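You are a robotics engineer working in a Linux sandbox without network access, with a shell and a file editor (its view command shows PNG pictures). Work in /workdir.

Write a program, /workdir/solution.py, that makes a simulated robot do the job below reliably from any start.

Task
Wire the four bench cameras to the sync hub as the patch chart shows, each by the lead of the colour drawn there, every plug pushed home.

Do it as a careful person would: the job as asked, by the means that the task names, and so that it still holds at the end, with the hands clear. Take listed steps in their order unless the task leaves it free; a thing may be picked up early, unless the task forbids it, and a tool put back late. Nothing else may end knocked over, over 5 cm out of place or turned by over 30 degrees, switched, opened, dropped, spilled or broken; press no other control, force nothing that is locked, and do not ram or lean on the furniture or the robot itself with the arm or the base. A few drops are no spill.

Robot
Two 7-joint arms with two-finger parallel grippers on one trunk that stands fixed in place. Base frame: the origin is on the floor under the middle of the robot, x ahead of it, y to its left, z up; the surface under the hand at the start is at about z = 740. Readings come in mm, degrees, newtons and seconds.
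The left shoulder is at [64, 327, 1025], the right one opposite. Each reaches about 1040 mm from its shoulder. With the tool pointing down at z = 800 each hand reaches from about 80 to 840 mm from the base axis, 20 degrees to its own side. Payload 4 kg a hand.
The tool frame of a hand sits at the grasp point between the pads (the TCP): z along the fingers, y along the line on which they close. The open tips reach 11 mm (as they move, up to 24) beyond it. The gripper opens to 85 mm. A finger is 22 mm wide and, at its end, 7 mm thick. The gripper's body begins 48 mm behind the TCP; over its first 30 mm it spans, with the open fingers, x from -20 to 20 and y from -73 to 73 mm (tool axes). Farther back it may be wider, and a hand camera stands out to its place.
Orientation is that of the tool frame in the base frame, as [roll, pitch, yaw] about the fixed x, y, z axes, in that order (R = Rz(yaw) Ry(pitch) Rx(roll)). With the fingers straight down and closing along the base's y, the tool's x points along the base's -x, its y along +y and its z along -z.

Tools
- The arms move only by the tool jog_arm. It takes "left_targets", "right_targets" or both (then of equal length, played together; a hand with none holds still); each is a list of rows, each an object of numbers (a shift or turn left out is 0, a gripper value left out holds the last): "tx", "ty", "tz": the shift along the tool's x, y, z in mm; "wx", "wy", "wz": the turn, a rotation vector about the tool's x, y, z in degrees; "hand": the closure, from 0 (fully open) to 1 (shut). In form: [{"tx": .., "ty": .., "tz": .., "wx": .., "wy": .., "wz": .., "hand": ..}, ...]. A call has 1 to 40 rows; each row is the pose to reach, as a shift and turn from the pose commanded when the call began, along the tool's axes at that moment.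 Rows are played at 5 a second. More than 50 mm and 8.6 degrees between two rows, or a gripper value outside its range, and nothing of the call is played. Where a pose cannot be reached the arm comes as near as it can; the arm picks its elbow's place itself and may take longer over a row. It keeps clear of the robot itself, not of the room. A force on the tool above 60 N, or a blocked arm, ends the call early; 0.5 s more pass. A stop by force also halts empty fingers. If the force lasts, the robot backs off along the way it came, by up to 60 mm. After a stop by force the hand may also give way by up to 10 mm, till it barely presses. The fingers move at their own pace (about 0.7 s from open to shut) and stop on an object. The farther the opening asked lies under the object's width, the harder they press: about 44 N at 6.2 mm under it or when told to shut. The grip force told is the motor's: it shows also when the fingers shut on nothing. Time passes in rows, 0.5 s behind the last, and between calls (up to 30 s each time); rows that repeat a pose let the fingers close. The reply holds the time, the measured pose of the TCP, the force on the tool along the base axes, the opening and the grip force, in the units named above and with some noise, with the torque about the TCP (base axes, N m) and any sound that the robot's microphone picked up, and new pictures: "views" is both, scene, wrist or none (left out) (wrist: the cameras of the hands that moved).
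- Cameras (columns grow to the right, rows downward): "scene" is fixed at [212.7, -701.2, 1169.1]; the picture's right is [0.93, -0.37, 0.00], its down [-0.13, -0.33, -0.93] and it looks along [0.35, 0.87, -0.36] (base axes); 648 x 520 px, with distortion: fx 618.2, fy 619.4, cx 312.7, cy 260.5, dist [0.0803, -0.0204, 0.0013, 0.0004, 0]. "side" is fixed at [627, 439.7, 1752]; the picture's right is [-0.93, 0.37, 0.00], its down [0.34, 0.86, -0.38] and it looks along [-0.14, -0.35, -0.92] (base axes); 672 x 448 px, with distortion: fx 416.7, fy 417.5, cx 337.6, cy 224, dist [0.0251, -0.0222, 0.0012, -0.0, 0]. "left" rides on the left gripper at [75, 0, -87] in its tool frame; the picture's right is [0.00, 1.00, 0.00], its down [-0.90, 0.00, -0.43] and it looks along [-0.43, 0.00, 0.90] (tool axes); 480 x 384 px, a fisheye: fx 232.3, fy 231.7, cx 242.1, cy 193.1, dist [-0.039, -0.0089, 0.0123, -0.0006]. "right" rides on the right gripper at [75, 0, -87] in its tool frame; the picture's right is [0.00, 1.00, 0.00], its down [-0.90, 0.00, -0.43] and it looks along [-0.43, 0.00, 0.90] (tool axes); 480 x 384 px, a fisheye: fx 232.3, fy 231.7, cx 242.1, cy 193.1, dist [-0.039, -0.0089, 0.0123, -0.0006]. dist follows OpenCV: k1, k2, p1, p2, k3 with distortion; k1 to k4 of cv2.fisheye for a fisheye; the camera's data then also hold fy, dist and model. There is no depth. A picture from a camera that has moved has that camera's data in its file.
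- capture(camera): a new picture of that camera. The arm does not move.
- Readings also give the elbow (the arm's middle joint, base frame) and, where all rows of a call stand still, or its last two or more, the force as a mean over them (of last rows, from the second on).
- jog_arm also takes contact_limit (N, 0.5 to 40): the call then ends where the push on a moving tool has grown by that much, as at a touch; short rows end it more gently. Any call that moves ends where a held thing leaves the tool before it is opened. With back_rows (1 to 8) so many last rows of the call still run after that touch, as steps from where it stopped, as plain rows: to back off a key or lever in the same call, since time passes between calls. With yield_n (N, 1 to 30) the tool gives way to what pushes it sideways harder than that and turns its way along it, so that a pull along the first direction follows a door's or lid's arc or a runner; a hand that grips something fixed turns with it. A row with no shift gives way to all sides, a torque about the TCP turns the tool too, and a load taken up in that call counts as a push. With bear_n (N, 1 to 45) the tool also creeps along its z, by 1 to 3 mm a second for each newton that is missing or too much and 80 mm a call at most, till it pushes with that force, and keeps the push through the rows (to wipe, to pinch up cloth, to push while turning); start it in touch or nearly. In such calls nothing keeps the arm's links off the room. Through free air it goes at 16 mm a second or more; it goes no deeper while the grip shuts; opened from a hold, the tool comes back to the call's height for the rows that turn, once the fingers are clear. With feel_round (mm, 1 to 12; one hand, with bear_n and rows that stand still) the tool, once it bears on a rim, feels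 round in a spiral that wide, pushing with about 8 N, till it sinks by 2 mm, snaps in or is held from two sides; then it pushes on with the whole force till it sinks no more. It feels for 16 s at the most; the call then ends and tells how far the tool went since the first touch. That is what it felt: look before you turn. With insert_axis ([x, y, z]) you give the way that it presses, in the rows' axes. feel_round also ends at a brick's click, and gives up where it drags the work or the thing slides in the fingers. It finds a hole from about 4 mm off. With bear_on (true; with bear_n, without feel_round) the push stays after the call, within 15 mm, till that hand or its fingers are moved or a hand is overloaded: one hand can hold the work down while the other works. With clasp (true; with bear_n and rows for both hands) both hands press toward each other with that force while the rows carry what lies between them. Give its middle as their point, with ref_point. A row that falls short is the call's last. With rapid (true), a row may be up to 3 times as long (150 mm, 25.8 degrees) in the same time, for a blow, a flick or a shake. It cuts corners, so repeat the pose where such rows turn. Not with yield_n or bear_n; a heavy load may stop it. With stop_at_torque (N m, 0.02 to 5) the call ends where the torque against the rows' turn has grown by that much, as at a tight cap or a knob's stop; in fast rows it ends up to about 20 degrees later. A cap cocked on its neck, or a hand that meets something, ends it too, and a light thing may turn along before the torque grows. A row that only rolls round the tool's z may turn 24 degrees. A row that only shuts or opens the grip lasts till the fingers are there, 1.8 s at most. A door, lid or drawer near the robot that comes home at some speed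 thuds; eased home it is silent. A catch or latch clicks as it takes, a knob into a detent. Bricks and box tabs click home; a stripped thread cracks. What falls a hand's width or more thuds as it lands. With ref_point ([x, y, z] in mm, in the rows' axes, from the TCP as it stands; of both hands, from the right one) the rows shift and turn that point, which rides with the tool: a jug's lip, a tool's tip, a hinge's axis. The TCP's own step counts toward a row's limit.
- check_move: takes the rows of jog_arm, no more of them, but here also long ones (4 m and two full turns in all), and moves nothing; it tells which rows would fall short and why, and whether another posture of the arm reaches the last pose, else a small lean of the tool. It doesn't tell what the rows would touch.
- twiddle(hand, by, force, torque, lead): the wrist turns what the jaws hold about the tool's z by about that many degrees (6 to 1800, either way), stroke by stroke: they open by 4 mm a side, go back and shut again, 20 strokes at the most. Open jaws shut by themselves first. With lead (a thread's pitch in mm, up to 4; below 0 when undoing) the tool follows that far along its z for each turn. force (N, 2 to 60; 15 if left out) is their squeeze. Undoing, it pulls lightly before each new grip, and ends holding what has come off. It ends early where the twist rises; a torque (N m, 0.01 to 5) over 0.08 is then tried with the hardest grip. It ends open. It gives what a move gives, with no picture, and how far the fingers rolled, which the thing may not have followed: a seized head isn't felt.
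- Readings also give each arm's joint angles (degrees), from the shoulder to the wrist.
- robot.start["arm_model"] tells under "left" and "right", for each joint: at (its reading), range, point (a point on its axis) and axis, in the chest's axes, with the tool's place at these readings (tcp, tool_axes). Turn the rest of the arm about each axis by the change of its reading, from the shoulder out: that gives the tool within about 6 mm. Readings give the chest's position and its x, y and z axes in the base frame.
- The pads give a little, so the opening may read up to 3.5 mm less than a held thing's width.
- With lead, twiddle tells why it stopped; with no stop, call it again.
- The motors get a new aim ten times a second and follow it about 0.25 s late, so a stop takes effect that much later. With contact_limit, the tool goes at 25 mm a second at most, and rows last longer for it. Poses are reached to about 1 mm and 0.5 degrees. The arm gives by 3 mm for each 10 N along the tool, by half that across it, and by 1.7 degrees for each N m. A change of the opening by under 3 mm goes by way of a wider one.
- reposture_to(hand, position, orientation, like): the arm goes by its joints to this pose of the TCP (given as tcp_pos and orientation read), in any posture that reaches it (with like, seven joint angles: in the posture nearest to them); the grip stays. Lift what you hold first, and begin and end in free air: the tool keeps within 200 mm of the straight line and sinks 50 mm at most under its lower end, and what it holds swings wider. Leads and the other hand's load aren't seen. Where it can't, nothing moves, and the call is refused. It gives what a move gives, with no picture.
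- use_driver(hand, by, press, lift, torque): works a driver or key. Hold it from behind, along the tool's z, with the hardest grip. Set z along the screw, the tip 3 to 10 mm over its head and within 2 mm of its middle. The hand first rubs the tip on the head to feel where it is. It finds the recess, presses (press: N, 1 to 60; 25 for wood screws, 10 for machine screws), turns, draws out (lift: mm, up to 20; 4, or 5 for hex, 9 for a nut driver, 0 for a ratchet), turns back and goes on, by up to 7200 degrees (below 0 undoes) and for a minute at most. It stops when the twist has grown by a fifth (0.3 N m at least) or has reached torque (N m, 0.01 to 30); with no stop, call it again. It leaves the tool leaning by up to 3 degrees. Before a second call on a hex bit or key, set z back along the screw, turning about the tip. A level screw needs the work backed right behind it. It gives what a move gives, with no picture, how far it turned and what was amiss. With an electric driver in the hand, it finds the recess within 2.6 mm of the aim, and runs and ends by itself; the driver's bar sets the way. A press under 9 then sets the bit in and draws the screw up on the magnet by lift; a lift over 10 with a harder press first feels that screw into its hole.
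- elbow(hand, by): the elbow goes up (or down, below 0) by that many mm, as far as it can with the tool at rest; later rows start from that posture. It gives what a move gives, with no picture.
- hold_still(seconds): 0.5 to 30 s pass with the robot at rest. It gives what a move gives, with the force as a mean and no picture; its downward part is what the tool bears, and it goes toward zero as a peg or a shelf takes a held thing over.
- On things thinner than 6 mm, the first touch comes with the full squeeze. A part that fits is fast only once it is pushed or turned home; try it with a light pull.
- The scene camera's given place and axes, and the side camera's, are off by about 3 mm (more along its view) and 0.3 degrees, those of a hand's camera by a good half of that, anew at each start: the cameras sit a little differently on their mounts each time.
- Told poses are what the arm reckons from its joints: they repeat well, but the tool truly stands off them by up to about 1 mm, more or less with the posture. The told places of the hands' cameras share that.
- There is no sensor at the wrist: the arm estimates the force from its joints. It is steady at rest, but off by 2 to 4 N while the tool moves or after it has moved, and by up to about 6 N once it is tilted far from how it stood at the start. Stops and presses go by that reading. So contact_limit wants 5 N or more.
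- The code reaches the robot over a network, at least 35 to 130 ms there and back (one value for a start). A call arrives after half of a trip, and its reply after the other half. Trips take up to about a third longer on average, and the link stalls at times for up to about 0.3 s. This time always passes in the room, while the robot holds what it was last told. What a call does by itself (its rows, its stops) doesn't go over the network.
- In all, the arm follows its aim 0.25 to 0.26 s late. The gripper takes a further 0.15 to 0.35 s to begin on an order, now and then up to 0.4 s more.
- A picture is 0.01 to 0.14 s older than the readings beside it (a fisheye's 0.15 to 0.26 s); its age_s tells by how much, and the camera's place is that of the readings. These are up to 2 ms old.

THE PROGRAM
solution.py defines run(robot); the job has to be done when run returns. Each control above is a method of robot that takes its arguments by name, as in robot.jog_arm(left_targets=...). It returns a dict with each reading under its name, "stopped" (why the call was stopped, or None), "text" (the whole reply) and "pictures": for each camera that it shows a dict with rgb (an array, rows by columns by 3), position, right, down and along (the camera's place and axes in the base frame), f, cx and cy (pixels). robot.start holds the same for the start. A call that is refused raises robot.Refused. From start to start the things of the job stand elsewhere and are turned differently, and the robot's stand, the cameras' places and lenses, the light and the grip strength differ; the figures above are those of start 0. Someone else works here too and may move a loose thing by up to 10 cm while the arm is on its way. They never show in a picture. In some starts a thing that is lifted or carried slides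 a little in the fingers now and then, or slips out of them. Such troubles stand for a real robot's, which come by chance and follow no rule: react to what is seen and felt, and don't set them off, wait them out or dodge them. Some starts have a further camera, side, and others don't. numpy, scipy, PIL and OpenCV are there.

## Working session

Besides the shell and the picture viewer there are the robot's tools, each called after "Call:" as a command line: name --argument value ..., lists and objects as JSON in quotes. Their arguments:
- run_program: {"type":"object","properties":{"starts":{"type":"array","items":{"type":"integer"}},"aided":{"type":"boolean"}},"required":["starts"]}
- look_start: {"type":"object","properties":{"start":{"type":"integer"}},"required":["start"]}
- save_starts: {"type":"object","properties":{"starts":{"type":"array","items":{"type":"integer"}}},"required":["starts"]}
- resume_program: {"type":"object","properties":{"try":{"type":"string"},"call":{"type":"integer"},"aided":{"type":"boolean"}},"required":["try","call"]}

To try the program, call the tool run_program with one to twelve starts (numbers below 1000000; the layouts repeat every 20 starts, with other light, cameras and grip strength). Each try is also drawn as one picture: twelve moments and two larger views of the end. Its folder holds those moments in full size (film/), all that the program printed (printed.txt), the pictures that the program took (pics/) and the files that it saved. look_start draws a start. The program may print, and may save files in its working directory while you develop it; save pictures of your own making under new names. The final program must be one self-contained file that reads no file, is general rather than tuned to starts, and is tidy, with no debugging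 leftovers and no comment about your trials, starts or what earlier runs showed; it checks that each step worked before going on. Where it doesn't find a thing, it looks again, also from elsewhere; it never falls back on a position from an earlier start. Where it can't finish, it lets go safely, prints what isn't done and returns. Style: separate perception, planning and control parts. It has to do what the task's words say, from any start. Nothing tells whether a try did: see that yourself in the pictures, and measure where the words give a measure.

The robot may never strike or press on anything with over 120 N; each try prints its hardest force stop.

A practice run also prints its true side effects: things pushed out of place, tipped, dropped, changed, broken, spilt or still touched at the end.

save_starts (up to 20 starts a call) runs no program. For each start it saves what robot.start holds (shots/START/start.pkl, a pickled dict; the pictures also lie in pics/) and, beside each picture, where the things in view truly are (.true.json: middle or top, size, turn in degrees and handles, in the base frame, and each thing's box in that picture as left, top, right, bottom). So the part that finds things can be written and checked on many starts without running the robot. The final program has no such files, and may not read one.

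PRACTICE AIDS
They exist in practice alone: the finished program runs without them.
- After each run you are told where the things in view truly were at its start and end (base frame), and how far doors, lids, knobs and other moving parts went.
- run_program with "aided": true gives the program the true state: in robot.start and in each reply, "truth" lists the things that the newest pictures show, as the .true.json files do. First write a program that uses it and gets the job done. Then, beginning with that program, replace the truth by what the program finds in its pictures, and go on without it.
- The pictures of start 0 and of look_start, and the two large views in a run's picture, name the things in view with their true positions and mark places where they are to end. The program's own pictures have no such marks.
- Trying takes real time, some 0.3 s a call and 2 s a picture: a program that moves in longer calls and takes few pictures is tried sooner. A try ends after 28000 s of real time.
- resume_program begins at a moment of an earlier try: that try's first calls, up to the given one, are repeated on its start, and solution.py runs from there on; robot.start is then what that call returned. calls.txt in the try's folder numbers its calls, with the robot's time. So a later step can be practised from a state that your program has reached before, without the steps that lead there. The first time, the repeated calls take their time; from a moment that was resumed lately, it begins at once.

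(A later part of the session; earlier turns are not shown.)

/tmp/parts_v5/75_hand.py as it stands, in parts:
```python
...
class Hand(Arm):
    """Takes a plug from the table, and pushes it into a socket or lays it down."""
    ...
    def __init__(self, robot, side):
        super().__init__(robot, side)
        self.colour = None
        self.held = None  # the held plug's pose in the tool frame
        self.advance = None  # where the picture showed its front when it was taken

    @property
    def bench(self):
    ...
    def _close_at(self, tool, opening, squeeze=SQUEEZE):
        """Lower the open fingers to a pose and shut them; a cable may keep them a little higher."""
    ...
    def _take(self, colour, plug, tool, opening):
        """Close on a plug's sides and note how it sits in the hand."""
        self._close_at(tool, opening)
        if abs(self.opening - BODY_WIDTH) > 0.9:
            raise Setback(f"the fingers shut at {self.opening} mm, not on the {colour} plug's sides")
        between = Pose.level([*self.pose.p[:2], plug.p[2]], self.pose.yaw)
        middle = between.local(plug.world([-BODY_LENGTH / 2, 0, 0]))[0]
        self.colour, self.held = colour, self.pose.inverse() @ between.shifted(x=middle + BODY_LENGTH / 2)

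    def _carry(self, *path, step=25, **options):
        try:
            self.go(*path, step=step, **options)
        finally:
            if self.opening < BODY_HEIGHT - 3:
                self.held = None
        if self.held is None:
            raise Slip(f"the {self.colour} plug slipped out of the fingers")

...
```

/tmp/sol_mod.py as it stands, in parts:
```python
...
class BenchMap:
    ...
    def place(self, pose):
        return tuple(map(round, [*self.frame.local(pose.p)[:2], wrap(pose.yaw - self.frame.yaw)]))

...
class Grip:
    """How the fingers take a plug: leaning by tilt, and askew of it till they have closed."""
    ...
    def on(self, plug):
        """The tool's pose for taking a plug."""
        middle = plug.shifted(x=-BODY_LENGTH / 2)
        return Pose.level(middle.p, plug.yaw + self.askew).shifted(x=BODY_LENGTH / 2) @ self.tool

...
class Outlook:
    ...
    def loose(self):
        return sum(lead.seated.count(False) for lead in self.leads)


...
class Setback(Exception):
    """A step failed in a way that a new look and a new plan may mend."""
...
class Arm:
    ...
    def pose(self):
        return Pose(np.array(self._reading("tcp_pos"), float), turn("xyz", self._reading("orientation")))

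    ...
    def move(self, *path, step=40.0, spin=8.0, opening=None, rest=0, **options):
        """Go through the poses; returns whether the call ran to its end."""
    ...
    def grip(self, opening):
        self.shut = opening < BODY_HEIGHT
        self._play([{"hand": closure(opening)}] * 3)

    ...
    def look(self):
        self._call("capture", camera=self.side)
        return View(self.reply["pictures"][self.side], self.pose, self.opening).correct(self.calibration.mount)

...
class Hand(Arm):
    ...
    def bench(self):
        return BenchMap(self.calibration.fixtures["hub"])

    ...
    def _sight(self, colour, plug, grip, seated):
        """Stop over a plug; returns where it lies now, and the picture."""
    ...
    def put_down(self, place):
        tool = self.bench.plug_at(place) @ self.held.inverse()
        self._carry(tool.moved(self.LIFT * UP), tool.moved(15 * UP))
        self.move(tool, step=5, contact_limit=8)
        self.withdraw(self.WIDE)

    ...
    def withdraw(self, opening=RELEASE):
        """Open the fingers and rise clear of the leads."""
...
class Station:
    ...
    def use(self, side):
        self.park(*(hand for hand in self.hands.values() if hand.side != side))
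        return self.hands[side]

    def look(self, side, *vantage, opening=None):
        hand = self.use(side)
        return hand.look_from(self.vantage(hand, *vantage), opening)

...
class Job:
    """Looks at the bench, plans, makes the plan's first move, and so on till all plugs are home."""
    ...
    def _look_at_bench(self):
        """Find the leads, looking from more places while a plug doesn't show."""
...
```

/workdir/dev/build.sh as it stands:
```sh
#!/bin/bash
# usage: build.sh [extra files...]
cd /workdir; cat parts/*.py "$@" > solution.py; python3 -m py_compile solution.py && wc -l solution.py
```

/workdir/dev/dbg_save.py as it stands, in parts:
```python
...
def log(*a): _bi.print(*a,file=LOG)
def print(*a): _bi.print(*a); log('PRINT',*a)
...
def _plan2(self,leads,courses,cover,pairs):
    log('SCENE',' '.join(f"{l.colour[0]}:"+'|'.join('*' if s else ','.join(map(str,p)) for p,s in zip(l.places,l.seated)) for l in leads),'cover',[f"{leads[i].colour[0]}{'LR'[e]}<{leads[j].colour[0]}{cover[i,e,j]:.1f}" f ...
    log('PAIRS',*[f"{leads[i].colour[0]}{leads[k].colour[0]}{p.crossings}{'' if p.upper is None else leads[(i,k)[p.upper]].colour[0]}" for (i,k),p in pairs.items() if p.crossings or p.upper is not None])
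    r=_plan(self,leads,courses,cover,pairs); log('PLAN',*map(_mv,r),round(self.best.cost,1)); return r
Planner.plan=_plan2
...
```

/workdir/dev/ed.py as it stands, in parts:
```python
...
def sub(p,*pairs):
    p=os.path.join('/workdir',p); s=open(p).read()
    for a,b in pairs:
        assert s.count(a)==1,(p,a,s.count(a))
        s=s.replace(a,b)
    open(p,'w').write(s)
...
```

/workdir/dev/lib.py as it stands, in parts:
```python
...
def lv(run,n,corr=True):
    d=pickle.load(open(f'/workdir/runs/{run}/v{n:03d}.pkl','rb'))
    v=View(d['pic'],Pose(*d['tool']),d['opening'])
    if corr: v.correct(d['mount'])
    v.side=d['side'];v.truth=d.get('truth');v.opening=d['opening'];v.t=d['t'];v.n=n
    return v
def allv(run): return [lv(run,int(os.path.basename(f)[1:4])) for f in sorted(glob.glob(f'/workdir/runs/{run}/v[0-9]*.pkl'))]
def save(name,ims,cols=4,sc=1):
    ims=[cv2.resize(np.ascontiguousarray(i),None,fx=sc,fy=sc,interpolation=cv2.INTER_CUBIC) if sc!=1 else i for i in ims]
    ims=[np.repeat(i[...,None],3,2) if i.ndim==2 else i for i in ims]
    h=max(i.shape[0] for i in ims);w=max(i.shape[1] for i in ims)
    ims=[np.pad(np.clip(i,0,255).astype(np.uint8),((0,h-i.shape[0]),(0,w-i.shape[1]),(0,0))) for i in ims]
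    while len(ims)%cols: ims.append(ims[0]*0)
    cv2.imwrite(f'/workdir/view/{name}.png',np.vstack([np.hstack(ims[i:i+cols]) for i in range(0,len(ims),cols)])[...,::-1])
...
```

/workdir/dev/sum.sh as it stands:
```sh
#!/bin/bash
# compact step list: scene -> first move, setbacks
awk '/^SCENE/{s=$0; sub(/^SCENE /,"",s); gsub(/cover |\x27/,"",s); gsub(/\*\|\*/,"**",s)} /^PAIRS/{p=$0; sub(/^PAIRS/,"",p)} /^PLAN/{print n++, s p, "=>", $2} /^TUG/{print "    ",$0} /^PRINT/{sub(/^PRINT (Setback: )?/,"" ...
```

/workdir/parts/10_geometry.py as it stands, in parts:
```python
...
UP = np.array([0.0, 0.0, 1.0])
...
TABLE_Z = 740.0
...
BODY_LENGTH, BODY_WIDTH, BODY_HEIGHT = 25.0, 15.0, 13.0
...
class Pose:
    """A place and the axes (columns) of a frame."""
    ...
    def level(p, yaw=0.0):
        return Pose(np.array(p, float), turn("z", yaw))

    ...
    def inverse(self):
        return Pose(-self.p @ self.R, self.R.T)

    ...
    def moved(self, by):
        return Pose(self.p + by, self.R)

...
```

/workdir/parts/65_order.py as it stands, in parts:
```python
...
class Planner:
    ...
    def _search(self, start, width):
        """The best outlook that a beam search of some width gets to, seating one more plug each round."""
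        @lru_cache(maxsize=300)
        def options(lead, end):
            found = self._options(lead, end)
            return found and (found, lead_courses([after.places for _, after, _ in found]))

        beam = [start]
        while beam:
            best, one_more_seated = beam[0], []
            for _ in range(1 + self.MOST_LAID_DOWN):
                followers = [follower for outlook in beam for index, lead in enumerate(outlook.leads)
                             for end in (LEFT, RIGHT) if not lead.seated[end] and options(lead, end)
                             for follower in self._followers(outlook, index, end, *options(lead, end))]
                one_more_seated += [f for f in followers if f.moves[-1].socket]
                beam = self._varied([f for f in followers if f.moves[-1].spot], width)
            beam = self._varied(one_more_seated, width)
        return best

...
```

```bash
cd /workdir/dev; python3 - <<'E'
from lib import *
save('a',[lv('019_start86',n).rgb[40:300,100:400] for n in (70,71,72,75)],4,1.4)
E
awk '/^PLAN/{n++} n==10' ../runs/019_start86/log.txt | cut -c1-100 | head -20; for r in 013_start24 013_start32; do grep -c "shut at 1[23]\.[0-9]" ../runs/$r/log.txt; done
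```

```text
PLAN rRl>(-70,64,-30) rRl>5 gRl>(-70,64,-15) gLl>(-190,160,45) gRr>C gLl>2 yLl>A 16.1
   #201 l 324.0 14 [ 521.  -116.7  842.8] 5.9 F [ 0.3 -0.8 -0.2] w 26.1 E [341, 141, 1275] j [35, 54
   look 70 left
   #203 l 325.2 2 [ 526.5 -118.8  791.6] 11.9 F [-1.1 -1.6 -0.3] w 26.1 E [348, 119, 1248] j [37, 58
   #204 l 326.8 3 [ 527.8 -117.9  769.1] 12.0 F [ 0.6 -0.9 -0.3] w 26.1 E [354, 113, 1234] j [37, 61
   #205 l 327.8 2 [ 526.6 -118.1  769.2] 11.9 F [ 1.3 -0.5 -0.7] w 26.1 E [352, 113, 1236] j [38, 60
   #206 l 329.6 3 [ 526.4 -118.2  769.1] 11.9 F [ 1.3 -0.4 -0.6] w 14.7 E [352, 113, 1236] j [38, 60
   look 71 left
   advance red -1.3
   #208 l 331.1 4 [ 503.2 -117.9  834.1] 11.8 F [ 1.  -1.3 -1.2] w 14.7 E [329, 128, 1277] j [38, 54
   #209 l 333.7 10 [471.7  53.7 784.1] -30.0 F [-0.1 -0.5 -0.2] w 15.3 E [346, 281, 1329] j [11, 44,
   #210 l 335.1 4 [472.2  54.8 768.7] -30.4 F [ 0.4 -0.7  1.2] w 15.3 E [349, 269, 1324] j [13, 45, 
   #211 l 336.6 3 [472.2  54.8 768.8] -30.4 F [-0.2 -0.7  0.9] w 33.9 E [349, 270, 1324] j [13, 45, 
   #212 l 338.6 7 [446.4  69.9 838.9] -30.4 F [ 0.5 -0.8  0.1] w 33.9 E [304, 314, 1367] j [5, 36, -
   #213 l 341.3 10 [ 434.8  279.7 1025.4] 0.1 F [-0.5 -0.7  0.6] w 33.9 E [168, 422, 1421] j [-37, 2
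   look 72 left
   look 73 right
SCENE y:-70,126,18|* r:*|-85,102,50 g:-119,361,8|-110,281,6 b:*|* cover ['yL<r1.0', 'rR<y1.0']
PAIRS yr1r
7
4
```

View /workdir/view/a.png

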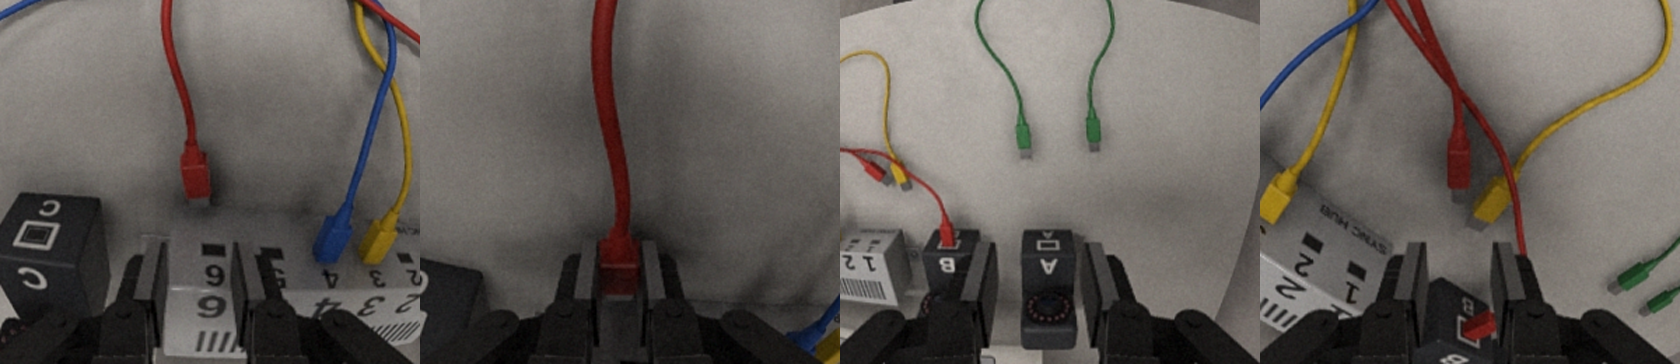

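```bash
cd /workdir/dev; cat > /tmp/e.py <<'E'
from ed import *
sub('parts/75_hand.py',
("""        self._close_at(tool, opening)
        if abs(self.opening - BODY_WIDTH) > 0.9:
            raise""","""        self._close_at(tool, opening)
        if abs(self.opening - BODY_HEIGHT) < 0.7 and plug.p[2] < TABLE_Z + BODY_WIDTH:
            self._tip_over()
            raise Setback(f"the {colour} plug lay on its side")
        if abs(self.opening - BODY_WIDTH) > 0.9:
            raise"""),
("    def _carry(self,",'''    def _tip_over(self):
        """Roll a plug that lies on its side with one finger, each time the other way."""
        self.grip(BODY_HEIGHT + 13)
        start, self.tipping_way = self.pose, -self.tipping_way
        aside = self.tipping_way * start.R[:, 1]
        self.move(start.moved(7 * UP + 6 * aside), start.moved(16 * UP + 20 * aside), step=3, contact_limit=8)

    def _carry(self,'''),
("when it was taken\n","when it was taken\n        self.tipping_way = 1\n"),
)
sub('parts/65_order.py',("@lru_cache(maxsize=300)","@lru_cache(maxsize=150)"))
sub('dev/dbg_save.py',("log('PLAN',*map(_mv,r),round(self.best.cost,1))","log('PLAN',*map(_mv,r),round(self.best.cost,1)); log('  mem',__import__('resource').getrusage(0).ru_maxrss//1024,round(__import__('time').process_time()))"))
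E
PYTHONPATH=. python3 /tmp/e.py; python3 mkresume.py 019_start86; cat > /tmp/short.py <<'E'
Job.MOST_MOVES=3
_to=Hand._tip_over
def _to2(self):
    _to(self); self.look()
Hand._tip_over=_to2
E
./build.sh dev/dbg_save.py /tmp/resume_part.py /tmp/short.py; sed -n '213,216p' ../runs/019_start86/calls.txt
```

```text
2181 solution.py
213 341.3 s jog_arm
214 341.4 s capture
215 341.5 s capture
216 346.1 s jog_arm
```

Call:
resume_program --try "019_start86" --call 213

```text
start 86: the program ran to its end; ended at 420 s after 48 calls; force stops 0; side effects: none; picture: runs/021_start86/film.png
truly, at the start (base frame, mm): yellow patch lead middle [384.0, 15.0, 743.0]; yellow plug middle [478.0, 104.0, 746.0], turned -65.0 degrees; yellow plug middle [512.0, 31.0, 746.0], turned -65.0 degrees; red patch lead middle [303.0, -239.0, 744.0]; red plug middle [427.0, -242.0, 747.0], turned -114.0 degrees; red plug middle [406.0, -338.0, 746.0], turned -118.0 degrees; green patch lead middle [311.0, 288.0, 743.0]; green plug middle [429.0, 341.0, 746.0], turned -84.0 degrees; green plug middle [438.0, 261.0, 746.0], turned -84.0 degrees; blue patch lead middle [304.0, -117.0, 744.0]; blue plug middle [401.0, -24.0, 747.0], turned -62.0 degrees; blue plug middle [428.0, -100.0, 746.0], turned -64.0 degrees; patch chart middle [775.0, 73.0, 918.0], turned -90.0 degrees
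truly, at the end (base frame, mm): yellow patch lead middle [394.0, 23.0, 749.0]; yellow plug middle [477.0, 104.0, 746.0], turned -72.0 degrees; yellow plug middle [547.0, -3.0, 782.0], turned -90.0 degrees; red patch lead middle [434.0, 28.0, 762.0]; red plug middle [546.0, 170.0, 782.0], turned -89.0 degrees; red plug middle [453.0, 48.0, 750.0], turned 125.0 degrees; green patch lead middle [311.0, 288.0, 743.0]; green plug middle [429.0, 341.0, 746.0], turned -84.0 degrees; green plug middle [438.0, 261.0, 746.0], turned -84.0 degrees; blue patch lead middle [447.0, -156.0, 765.0]; blue plug middle [546.0, -37.0, 782.0], turned -90.0 degrees; blue plug middle [546.0, -329.0, 782.0], turned -94.0 degrees; patch chart middle [775.0, 73.0, 918.0], turned -90.0 degrees
Setback: the red plug lay on its side.
Setback: the red plug lay on its side.
Giving up: too many moves have failed.
Not done: the yellow lead to camera A, the yellow lead to port 3, the red lead to camera B, the red lead to port 5, the green lead to port 2, the green lead to camera C, the blue lead to port 4, the blue lead to camera D.
```

```bash
cd /workdir; dev/sum.sh 021_start86 | cut -c1-150; grep -v "^PAIRS\|^SCENE" runs/021_start86/log.txt | cut -c1-75 | head -60
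```

```text
0 y:-70,127,18|* r:*|-85,102,50 g:-119,361,7|-110,282,6 b:** [yL<r1.0, rR<y1.0] yr1r yb0b => rRl>5
     ! the red plug lay on its side.
1 y:-70,127,18|* r:*|-68,88,43 g:-118,362,8|-110,282,6 b:** [yL<r1.0] yr1r yb0b => rRr>5
     ! the red plug lay on its side.
2 y:-70,128,19|* r:*|-63,84,39 g:-118,362,8|-109,282,6 b:** [yL<r1.0] yr1r yb0b => rRl(5,0)>5
     TUG red ('left', (-106, 43, 60), (-158, 13, 60))
     ! Giving up: too many moves have failed.
     ! Not done: the yellow lead to camera A, the yellow lead to port 3, the red lead to camera B, the red lead to port 5, the green lead to port 2, t
   look 1 left
   look 2 right
   #3 l 344.6 9 [383.3  58.4 895.1] -0.3 F [-0.5 -0.4  0.6] w 33.9 E [293, 
   look 3 left
UPPER 3 yellow red ['r']
   #5 l 347.4 9 [ 435.5  280.8 1026.1] -0.4 F [ 0.1 -0.4  1.2] w 33.9 E [16
   #6 r 350.0 10 [384.3 -32.2 895.9] -0.2 F [ 0.7 -0.5  0.9] w 33.9 E [304,
   look 4 right
UPPER 4 yellow blue ['b']
   look 5 right
UPPER 5 red blue []
PLAN rRl>5 gRl(-5,0)>(-190,320,-45) yLl>A gRl(5,10)>(-230,0,-45) gLl>2 gRr>
  mem 224 7
   #9 r 358.4 10 [ 433.  -320.1 1026.4] -0.3 F [ 0.6 -0.8  0.9] w 33.9 E [1
   #10 l 361.0 10 [462.2  66.1 844.4] 50.0 F [ 0.3 -1.4 -0.6] w 26.1 E [255
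   look 6 left
   #12 l 362.7 3 [468.7  64.9 844.3] 46.1 F [-0.3 -0.9 -0.6] w 26.1 E [257,
   look 7 left
   across red 17 18 -4.0 13.0
   #14 l 364.6 4 [468.3  64.3 791. ] 46.2 F [ 0.5 -1.1  0.2] w 18.9 E [278,
   #15 l 366.1 3 [469.7  65.  768.7] 45.7 F [-0.3 -1.7 -0.7] w 18.9 E [287,
   #16 l 367.7 3 [469.7  65.2 768.7] 45.7 F [-0.5 -1.5 -1. ] w 12.9 E [287,
   #17 l 369.4 3 [469.7  65.2 768.7] 45.7 F [-0.6 -1.6 -0.8] w 26.1 E [287,
   #18 l 372.1 10 [483.6  50.5 785. ] 45.7 F [ 0.1 -0.1 -0.4] w 26.1 E [289
   look 8 left
PRINT Setback: the red plug lay on its side.
   #20 l 374.2 7 [462.6  29.  854.6] 45.7 F [ 1.1 -0.6 -0.2] w 26.1 E [256,
   #21 l 376.9 10 [ 434.8  280.  1027.2] 0.0 F [ 0.7 -1.4 -0.5] w 26.1 E [1
   look 9 left
   look 10 right
PLAN rRr>5 gRl(-5,0)>(-190,320,-45) yLl>A gRl(5,10)>(-230,0,-45) gLl>2 gRr>
  mem 229 10
   #24 r 382.4 13 [476.8  55.1 844. ] 42.9 F [-0.3 -0.4  1.5] w 26.1 E [362
   look 11 right
   #26 r 383.9 2 [472.9  57.3 789.9] 40.8 F [-0.7 -0.5  1.5] w 26.1 E [373,
   #27 r 385.4 3 [474.7  58.  768.4] 40.3 F [ 0.4 -0.8  1.4] w 26.1 E [378,
   #28 r 387.0 3 [474.6  57.9 768.4] 40.3 F [ 0.6 -0.7  0.7] w 12.9 E [378,
   #29 r 388.6 3 [474.6  57.9 768.4] 40.3 F [ 0.2 -0.6  1.1] w 26.1 E [378,
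   #30 r 391.2 10 [488.   43.1 784.5] 40.3 F [-0.9 -0.3  0.6] w 26.1 E [379
   look 12 right
PRINT Setback: the red plug lay on its side.
   #32 r 393.3 7 [465.3  23.4 854.6] 40.3 F [0.3 0.  1.9] w 26.1 E [345, -2
   #33 r 396.3 12 [ 434.7 -319.9 1026.1] -0.0 F [-0.9  0.5  1.2] w 26.1 E [
   look 13 left
   look 14 right
PLAN rRl(5,0)>5 gRl(-5,0)>(-190,320,-45) yLl>A gRl(5,10)>(-230,0,-45) gLl>2
  mem 233 13
TUG red ('left', (-106, 43, 60), (-158, 13, 60))
   #36 l 401.1 10 [451.9  23.5 840.3] 59.7 F [-0.7 -0.1  0.3] w 15.9 E [294
   look 15 left
   #38 l 402.3 2 [449.3  26.5 787.4] 59.7 F [0.6 0.5 0. ] w 15.9 E [315, 19
   #39 l 403.7 3 [450.1  24.6 768.6] 59.6 F [-0.5 -0.2  5.3] w 15.9 E [323,
   #40 l 404.7 2 [450.   24.8 768.6] 60.1 F [ 0.3 -1.1  5.2] w 15.9 E [322,
   #41 l 406.5 3 [448.5  26.1 768.3] 60.1 F [-1.8  0.2  5.5] w 3.6 E [322, 
   #42 l 407.8 3 [443.4  17.4 778.7] 60.1 F [ 1.2 -0.3  0.6] w 3.6 E [315, 
   #43 l 410.3 7 [401.   -5.9 781.4] 59.6 F [ 1.6 -0.2  0.7] w 3.6 E [294, 
   #44 l 411.3 2 [401.5  -6.  771.1] 59.6 F [ 1.8 -0.1  2.1] w 3.6 E [298, 
   #45 l 412.9 3 [400.6  -5.6 770.8] 59.6 F [ 0.9 -0.4  1.8] w 19.5 E [300,
   #46 l 414.9 7 [385.4 -31.5 840.7] 59.6 F [ 1.1 -0.7 -0.3] w 19.5 E [263,
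PRINT Giving up: too many moves have failed.
```

```bash
cd /workdir/dev; python3 - <<'E'
from lib import *
save('a',[lv('021_start86',n).rgb[90:290,160:330] for n in (7,8,11,12,15)],5,2)
E
```

```text
(no output)
```

View /workdir/view/a.png

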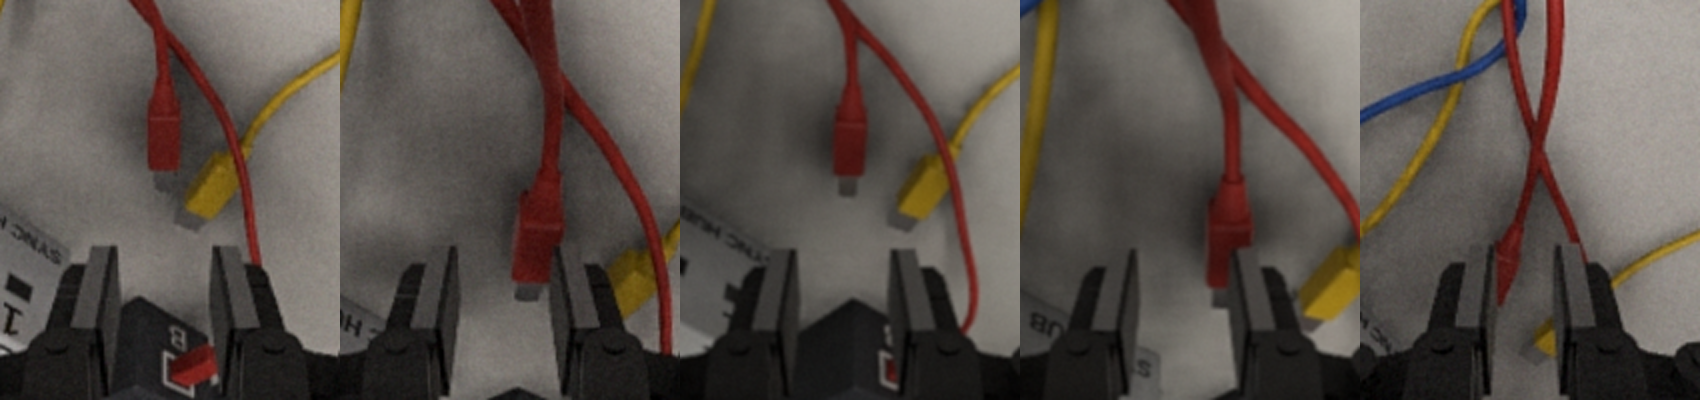

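```bash
cd /workdir/dev; cat > /tmp/short.py <<'E'
Job.MOST_MOVES=2
_to=Hand._tip_over
def _to2(self):
    self.tipping_way=-1
    _to(self); self.look()
Hand._tip_over=_to2
E
./build.sh dev/dbg_save.py /tmp/resume_part.py /tmp/short.py
```

```text
2182 solution.py
```

Call:
resume_program --try "019_start86" --call 213

```text
start 86: the program ran to its end; ended at 392 s after 30 calls; force stops 0; side effects: none; picture: runs/022_start86/film.png
truly, at the start (base frame, mm): yellow patch lead middle [384.0, 15.0, 743.0]; yellow plug middle [478.0, 104.0, 746.0], turned -65.0 degrees; yellow plug middle [512.0, 31.0, 746.0], turned -65.0 degrees; red patch lead middle [303.0, -239.0, 744.0]; red plug middle [427.0, -242.0, 747.0], turned -114.0 degrees; red plug middle [406.0, -338.0, 746.0], turned -118.0 degrees; green patch lead middle [311.0, 288.0, 743.0]; green plug middle [429.0, 341.0, 746.0], turned -84.0 degrees; green plug middle [438.0, 261.0, 746.0], turned -84.0 degrees; blue patch lead middle [304.0, -117.0, 744.0]; blue plug middle [401.0, -24.0, 747.0], turned -62.0 degrees; blue plug middle [428.0, -100.0, 746.0], turned -64.0 degrees; patch chart middle [775.0, 73.0, 918.0], turned -90.0 degrees
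truly, at the end (base frame, mm): yellow patch lead middle [396.0, 23.0, 749.0]; yellow plug middle [483.0, 103.0, 746.0], turned -70.0 degrees; yellow plug middle [547.0, -3.0, 782.0], turned -90.0 degrees; red patch lead middle [440.0, 34.0, 768.0]; red plug middle [546.0, 169.0, 782.0], turned -87.0 degrees; red plug middle [468.0, 70.0, 749.0], turned 48.0 degrees; green patch lead middle [301.0, 407.0, 743.0]; green plug middle [427.0, 344.0, 746.0], turned -127.0 degrees; green plug middle [362.0, 309.0, 746.0], turned -131.0 degrees; blue patch lead middle [447.0, -156.0, 770.0]; blue plug middle [546.0, -37.0, 782.0], turned -90.0 degrees; blue plug middle [546.0, -329.0, 782.0], turned -94.0 degrees; patch chart middle [775.0, 73.0, 918.0], turned -90.0 degrees
Setback: something is in the way of the left hand's fingers.
Giving up: too many moves have failed.
Not done: the yellow lead to camera A, the yellow lead to port 3, the red lead to camera B, the red lead to port 5, the green lead to port 2, the green lead to camera C, the blue lead to port 4, the blue lead to camera D.
```

```bash
cd /workdir/dev; cat > /tmp/short.py <<'E'
def _exp(self):
    hand=self.hands['left']; hand.shut=True; hand.colour='red'
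    def probe(tag):
        hand.withdraw(); self._look_at_bench(); f=self.finds['red']; plug=f.loose[0]
        h=self.station.use('left'); plug,view=h._sight('red',plug,Grip(),f.seated.values())
        h._close_at(Grip().on(plug),22); print(tag,self.bench.place(plug),h.opening); return plug
    def carry(place):
        tool=hand.pose; plug=Pose.level((tool@Grip().tool.inverse()).p,tool.yaw); hand.held=tool.inverse()@plug
        hand.move(tool.moved(65*UP),step=18); hand.put_down(place)
    EXP
Job.run=_exp
E
sed -i 's/    EXP/    hand.tipping_way=-1; hand._tip_over(); probe("sweep"); hand.opening<14 and (carry((-110,-40,-30)), probe("carry")); hand.withdraw()/' /tmp/short.py; ./build.sh dev/dbg_save.py /tmp/resume_part.py /tmp/short.py
```

```text
2187 solution.py
```

Call:
resume_program --try "019_start86" --call 222

```text
start 86: the program ran to its end; ended at 407 s after 34 calls; force stops 0; side effects: none; picture: runs/023_start86/film.png
truly, at the start (base frame, mm): yellow patch lead middle [384.0, 15.0, 743.0]; yellow plug middle [478.0, 104.0, 746.0], turned -65.0 degrees; yellow plug middle [512.0, 31.0, 746.0], turned -65.0 degrees; red patch lead middle [303.0, -239.0, 744.0]; red plug middle [427.0, -242.0, 747.0], turned -114.0 degrees; red plug middle [406.0, -338.0, 746.0], turned -118.0 degrees; green patch lead middle [311.0, 288.0, 743.0]; green plug middle [429.0, 341.0, 746.0], turned -84.0 degrees; green plug middle [438.0, 261.0, 746.0], turned -84.0 degrees; blue patch lead middle [304.0, -117.0, 744.0]; blue plug middle [401.0, -24.0, 747.0], turned -62.0 degrees; blue plug middle [428.0, -100.0, 746.0], turned -64.0 degrees; patch chart middle [775.0, 73.0, 918.0], turned -90.0 degrees
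truly, at the end (base frame, mm): yellow patch lead middle [394.0, 22.0, 749.0]; yellow plug middle [478.0, 105.0, 746.0], turned -74.0 degrees; yellow plug middle [546.0, -3.0, 782.0], turned -90.0 degrees; red patch lead middle [440.0, 16.0, 767.0]; red plug middle [546.0, 170.0, 782.0], turned -89.0 degrees; red plug middle [491.0, -47.0, 753.0], turned 2.0 degrees; green patch lead middle [311.0, 288.0, 743.0]; green plug middle [429.0, 341.0, 746.0], turned -84.0 degrees; green plug middle [438.0, 261.0, 746.0], turned -84.0 degrees; blue patch lead middle [446.0, -157.0, 763.0]; blue plug middle [546.0, -38.0, 781.0], turned -89.0 degrees; blue plug middle [546.0, -329.0, 782.0], turned -94.0 degrees; patch chart middle [775.0, 73.0, 918.0], turned -90.0 degrees
sweep (-85, 106, 51) 13.2
carry (-64, -29, -19) 13.2
Not done: the yellow lead to camera A, the yellow lead to port 3, the red lead to camera B, the red lead to port 5, the green lead to port 2, the green lead to camera C, the blue lead to port 4, the blue lead to camera D.
```

```bash
cd /workdir/dev; python3 - <<'E'
from lib import *
V=allv('023_start86'); print([(v.n,v.side,int(v.pose.p[2])) for v in V])
save('a',[v.rgb[20:290,110:380] for v in V if v.side=='left'],6,1.2)
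E
```

```text
[(1, 'left', 1110), (2, 'right', 1115), (3, 'left', 907), (4, 'left', 907), (5, 'left', 1112), (6, 'right', 1115), (7, 'left', 907), (8, 'left', 907)]
```

View /workdir/view/a.png

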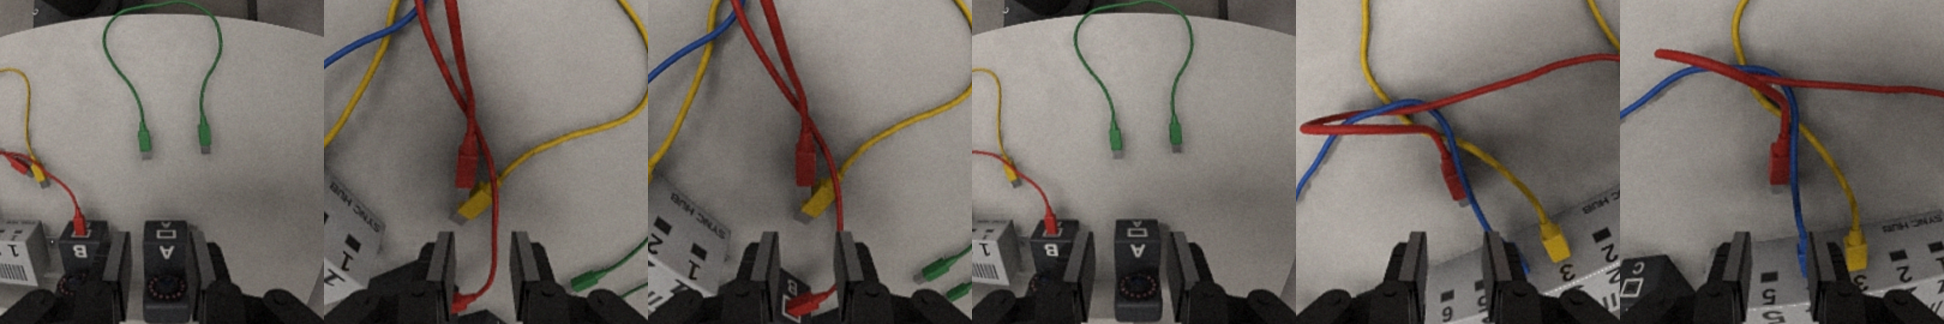

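```bash
cd /workdir; sed -n 60,200p parts/10_geometry.py; cat parts/20_view.py parts/40_calib.py
```

```text
def turn(axes, angles):
    return Rotation.from_euler(axes, angles, degrees=True).as_matrix()


@dataclass
class Pose:
    """A place and the axes (columns) of a frame."""

    p: np.ndarray
    R: np.ndarray

    @staticmethod
    def level(p, yaw=0.0):
        return Pose(np.array(p, float), turn("z", yaw))

    @property
    def yaw(self):
        return float(np.degrees(np.arctan2(-self.R[0, 1], self.R[1, 1])))

    def __matmul__(self, other):
        return Pose(self.world(other.p), self.R @ other.R)

    def inverse(self):
        return Pose(-self.p @ self.R, self.R.T)

    def world(self, points):
        return np.asarray(points, float) @ self.R.T + self.p

    def local(self, points):
        return (np.asarray(points, float) - self.p) @ self.R

    def shifted(self, x=0.0, y=0.0, z=0.0):
        return Pose(self.world([x, y, z]), self.R)

    def moved(self, by):
        return Pose(self.p + by, self.R)

    def gap(self, other):
        """Distance and angle to another pose."""
        angle = Rotation.from_matrix(self.R.T @ other.R).magnitude()
        return float(np.linalg.norm(self.p - other.p)), float(np.degrees(angle))

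    def toward(self, other, share):
        spin = Rotation.from_matrix(self.R.T @ other.R).as_rotvec()
        return Pose(self.p + share * (other.p - self.p),
                    self.R @ Rotation.from_rotvec(share * spin).as_matrix())


def tool_axes(yaw, tilt):
    """Fingers down, leaning forward by tilt; the hand's camera looks toward yaw."""
    return turn("z", yaw) @ turn("y", 180.0 - tilt)


def tool_for_camera(place, yaw, tilt):
    """The tool pose that puts the hand's camera at a place."""
    axes = tool_axes(yaw, tilt)
    return Pose(np.asarray(place, float) - axes @ CAMERA_IN_TOOL, axes)


def box_corners(xs, ys, zs):
    return np.array(list(itertools.product(xs, ys, zs)), float)


# ======================================================================================
# Perception: pictures
# ======================================================================================


class View:
    """One picture with its camera model; a hand's picture knows what the gripper hides."""

    def __init__(self, picture, tool=None, opening=FULL_OPENING):
        self.rgb = np.asarray(picture["rgb"], np.uint8)
        self.gray = self.rgb.astype(np.float32).mean(axis=2)
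        u, _, vt = np.linalg.svd(np.array([picture[k] for k in ("right", "down", "along")], float))
        self.told = Pose(np.array(picture["position"], float), (u @ vt).T)
        self.pose = self.told
        self.focal = np.array([picture["f"], picture.get("fy", picture["f"])], float)
        self.centre = np.array([picture["cx"], picture["cy"]], float) - 0.5
        self.dist = np.array(picture.get("dist", np.zeros(5)), float)
        self.fisheye = picture.get("model") == "fisheye"
        self.tool = tool
        rows, cols = np.indices(self.gray.shape)
        radius = np.hypot(cols - self.centre[0], rows - self.centre[1]) / self.focal[0]
        self.inside = ((radius < 1.02) | (not self.fisheye)).astype(np.float32)
        self.clear = self._clear_part(opening)

    def correct(self, mount):
        """Apply the camera's mounting error: a shift and a turn in its own axes."""
        spin = Rotation.from_rotvec(mount[3:], degrees=True).as_matrix()
        self.pose = self.told @ Pose(np.asarray(mount[:3], float), spin)
        return self

    def project(self, points):
        q = self.pose.local(points)
        x, y, z = q[..., 0], q[..., 1], q[..., 2]
        if self.fisheye:
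            radius = np.hypot(x, y) + 1e-9
            angle = np.minimum(np.arctan2(radius, z), 1.5)
            scale = angle * np.polyval([*self.dist[3::-1], 1.0], angle * angle) / radius
            a, b = x * scale, y * scale
        else:
            k1, k2, p1, p2, k3 = self.dist
            x, y = (np.clip(v / np.maximum(z, 1e-3), -1.5, 1.5) for v in (x, y))
            r2 = x * x + y * y
            gain = 1 + r2 * (k1 + r2 * (k2 + r2 * k3))
            a = x * gain + 2 * p1 * x * y + p2 * (r2 + 2 * x * x)
            b = y * gain + 2 * p2 * x * y + p1 * (r2 + 2 * y * y)
        return np.stack([a, b], axis=-1) * self.focal + self.centre

    @cached_property
    def _tint(self):
        """Hue, chroma and brightness, with the grey of the room taken as white."""
        rgb = cv2.GaussianBlur(self.rgb.astype(np.float32), None, 0.6)
        lit = rgb[(self.clear > 0) & (rgb.max(axis=2) < 252)]
        grey = np.median(lit[lit.mean(axis=1) >= np.percentile(lit.mean(axis=1), 40)], axis=0)
        hue, saturation, value = cv2.split(cv2.cvtColor(rgb / grey, cv2.COLOR_RGB2HSV))
        return hue, saturation * value, value

    def chroma(self, colour):
        """How much of a colour each pixel holds; unlike saturation it mixes evenly at edges."""
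        hue, chroma, _ = self._tint
        return chroma * np.clip((30 - np.abs(wrap(hue - HUES[colour]))) / 12, 0, 1)

    def mask(self, colour):
        """From 0 to 1: whether a pixel has a colour, in light or in shade."""
        middle = 0.19 if colour == "green" else 0.31
        return np.clip((self.chroma(colour) / (self._tint[2] + 0.1) - middle) / 0.2 + 0.5, 0, 1)

    def other_leads(self, colour):
        return sum(self.mask(other) for other in HUES if other != colour)

    @staticmethod
    def read(image, pixels):
        """Values of an image at pixel places of any shape; zero outside it."""
        pixels = np.asarray(pixels, np.float32)
        grid = pixels.reshape(-1, pixels.shape[-2], 2)
        values = cv2.remap(image, grid, None, cv2.INTER_LINEAR)
        return values.reshape(pixels.shape[:-1] + image.shape[2:])

    def sample(self, image, points):
        """Values of an image at points in the room, and whether the camera sees them."""
        pixels = self.project(points)
        return self.read(image, pixels), self.read(self.clear, pixels) > 0.99

    def _clear_part(self, opening):
        clear = self.inside.copy()
        if self.tool is not None:
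            for corners in gripper_parts(opening):
                edges = np.linspace(corners[:, None], corners[None], 5).reshape(-1, 3)
                hull = cv2.convexHull(self.project(self.tool.world(edges)).astype(np.int32))
                cv2.fillConvexPoly(clear, hull, 0.0)
        return clear


def gripper_parts(opening):
    """Convex pieces, in the tool frame, that enclose the gripper as its camera sees it."""
    half = opening / 2
    tip = FINGER_REACH + 3.0 - 13.0 * (opening / FULL_OPENING) ** 2
    parts = [box_corners((-40, 40), (-45, 45), (-110, -70)),
             box_corners((-22, 22), (-40, 40), (-80, -47))]
    for sign in (1, -1):
        pad = box_corners((-13, 13), (half - 2.5, half + 18), (tip - 45, tip))
        link = np.vstack([box_corners((-22, 22), (half - 2.5, half + 36), (tip - 50, tip - 36)),
                          box_corners((-22, 22), (4, 75), (-80, -52))])
        parts += [pad * [1, sign, 1], link * [1, sign, 1]]
    return parts


@dataclass
class Edges:
    """Points on the edges of a thing, each with the edge's way and a step to its bright side."""

    points: np.ndarray
    along: np.ndarray
    bright: np.ndarray

    @staticmethod
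    def of(lines, spacing=2.0):
        """From lines given as (one end, other end, step to the bright side)."""
        rows = []
        for a, b, bright in np.array(lines, float):
            count = max(2, round(np.linalg.norm(b - a) / spacing))
            rows += [(p, unit(b - a), unit(bright)) for p in np.linspace(a, b, count)]
        return Edges(*np.array(rows).transpose(1, 0, 2))


class Sighting:
    """Where a picture shows the edges of a thing, looked for near where a pose puts them."""

    def __init__(self, view, image, edges, pose, reach, clear=None):
        points = pose.world(edges.points)
        pixels = view.project(points)
        along = unit(view.project(points + 0.1 * edges.along @ pose.R.T) - pixels)
        bright = view.project(points + 0.1 * edges.bright @ pose.R.T) - pixels
        normals = along[:, ::-1] * [1, -1]
        normals *= np.sign((normals * bright).sum(axis=1, keepdims=True))

        steps = np.arange(-reach - 1.5, reach + 1.6, 0.25)
        across = pixels[:, None] + steps[:, None] * normals[:, None]
        profile = np.mean([view.read(image, across + k * along[:, None]) for k in (-1, 0, 1)], axis=0)
        slope = ndimage.gaussian_filter1d(profile, 2.5, axis=1, order=1, mode="nearest")[:, 5:-5]
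        peak = slope.argmax(axis=1)
        inner = np.clip(peak, 1, slope.shape[1] - 2)
        before, top, after = (slope[np.arange(len(peak)), inner + k] for k in (-1, 0, 1))
        offset = steps[5 + inner] + 0.125 * (before - after) / np.minimum(before - 2 * top + after, -1e-9)

        visible = np.ones(len(peak), bool) if clear is None else view.read(clear, pixels) > 0.99
        good = visible & (peak == inner) & (top > 0)
        if good.any():
            good &= top > 0.3 * np.percentile(top[good], 70)
        self.view, self.share = view, good.mean()
        self.points, self.normals = edges.points[good], normals[good]
        self.pixels = (pixels + offset[:, None] * normals)[good]

    def misses(self, pose):
        """By how many pixels the edges miss what was seen, with the thing at a pose."""
        return ((self.view.project(pose.world(self.points)) - self.pixels) * self.normals).sum(axis=1)


def read_chart(views, chart):
    """The wiring that the chart draws, as {letter: (colour, port)}, or None if it isn't plain."""
    boxes, worst = assign_letters(views, [chart.shifted(y=-u) for u in CHART_BOXES], chart_letter_pattern)
    lean = np.radians(CHART_LEAN)

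    def colour_at(pose, heights):
        points = pose.world([[[v * np.sin(lean), y, v * np.cos(lean)] for v in heights]
                             for y in np.arange(-10, 10.1)])
        amounts = dict.fromkeys(HUES, 0.0)
        for view, colour in itertools.product(views, HUES):
            mask, seen = view.sample(view.mask(colour), points)
            amounts[colour] = max(amounts[colour], (mask * seen).mean())
        best = max(amounts, key=amounts.get)
        return best if amounts[best] > 0.06 else None

    ports = {colour_at(chart.shifted(y=-port_offset(port, CHART_PORT_PITCH)), range(8, 22)): port
             for port in range(1, PORT_COUNT + 1)}
    colours = {letter: colour_at(box, range(103, 116)) for letter, box in boxes.items()}
    if worst < 0.3 or set(colours.values()) != set(HUES) or not set(HUES) <= set(ports):
        return None
    return {letter: (colour, ports[colour]) for letter, colour in sorted(colours.items())}


# ======================================================================================
# Perception: how a hand's camera sits, and where the sockets are for that hand
# ======================================================================================


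def rectangle_lines(y, size, sign):
    """The sides of a rectangle on a fixture's front; bright outside (sign 1) or inside (-1)."""
    w, h = size[0] / 2, size[1] / 2
    return [line for s in (1, -1) for line in (
        ([0, y + s * w, 2 - h], [0, y + s * w, h - 2], [0, s * sign, 0]),
        ([0, y + 2 - w, s * h], [0, y + w - 2, s * h], [0, 0, s * sign]))]


def fixture_edges(name):
    if name == "hub":
        return Edges.of([line for port in range(1, PORT_COUNT + 1)
                         for line in rectangle_lines(-port_offset(port), PORT_SIZE, 1)], 3.0)
    return Edges.of(rectangle_lines(0, FRAME_OUTER, -1) + rectangle_lines(0, FRAME_INNER, 1))


def finger_edges():
    """The outline of the open pads as the hand's camera sees them, in the tool frame."""
    tip, far, near, end, inner, outer = 11.0, -11.0, 9.3, 10.1, 42.6, 49.8
    return Edges.of([line for s in (1, -1) for line in (
        ([far, s * inner, tip - 32], [far, s * inner, tip - 5], [0, -s, 0]),
        ([far + 5, s * inner, tip], [near - 3, s * inner, tip], [0, -s, 0]),
        ([near, s * (inner + 2), end], [near, s * (outer - 2), end], [0, 0, 1]),
        ([11, s * outer, tip - 7], [11, s * outer, tip - 4], [0, s, 0]))], 0.8)


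class Calibration:
    """Fits a hand camera's mounting error and the fixtures' poses to that hand's pictures.

    The open fingers tie the camera to the tool; the sockets, seen from several places, tie it to
    the bench. The poses are in the frame that this arm reckons in, so its own errors drop out.
    """

    RANGE = 290.0

    def __init__(self):
        self.views = []
        self.mount = np.zeros(6)
        self.fixtures = {}

    def _shows(self, view, pose):
        offset = pose.local(view.pose.p)
        return np.linalg.norm(offset) < self.RANGE and abs(offset[1]) < 0.9 * abs(offset[0])

    def fit(self, rough):
        """Refine from rough fixture poses; returns the typical miss in pixels."""
        for name, pose in rough.items():
            views = [view.correct(self.mount) for view in self.views if self._shows(view, pose)]
            if views and name not in self.fixtures:
                pattern = hub_pattern() if name == "hub" else camera_pattern(name)
                self.fixtures[name] = Pose.level(pattern.polish(views, pose)[1].p, pose.yaw)
        names = list(self.fixtures)
        edges = {name: fixture_edges(name) for name in names}
        backlit = np.max([view.gray for view in self.views], axis=0)
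        start = np.concatenate([self.mount, [self.fixtures["hub"].p[2], 0, 0, 0]]
                               + [[*self.fixtures[n].p[:2], self.fixtures[n].yaw] for n in names])

        def unpack(values):
            for view in self.views:
                view.correct(values[:6])
            return {name: Pose.level([x, y, values[6]], yaw)
                    for name, (x, y, yaw) in zip(names, values[10:].reshape(-1, 3))}

        def misses(values, sightings, fingers):
            poses = unpack(values)
            bloom = dict(zip(("fingers", "hub", "camera"), values[7:10]))
            parts = [s.misses(poses[name]) + bloom.get(name, bloom["camera"]) for name, s in sightings]
            parts += [(s.misses(s.view.tool) + bloom["fingers"]) / np.sqrt(len(fingers)) for s in fingers]
            priors = [values[:3] * 0.1, values[3:6] * 0.5, [(values[6] - SOCKET_Z) * 0.2],
                      values[7:10] * 0.1, (values[15::3] - values[12]) * 0.3]
            return np.concatenate(parts + priors)

        for reach in (7, 4, 2, 2):
            poses = unpack(start)
            fingers = [Sighting(view, backlit, finger_edges(), view.tool, reach + 2) for view in self.views]
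            sightings = [(name, Sighting(view, view.gray, edges[name], poses[name], min(reach, 4), view.clear))
                         for name in names for view in self.views if self._shows(view, poses[name])]
            result = least_squares(misses, start, args=(sightings, fingers), loss="soft_l1", f_scale=0.3)
            start = result.x
        self.mount, self.fixtures = start[:6], unpack(start)
        return float(np.median(np.abs(result.fun)))
```

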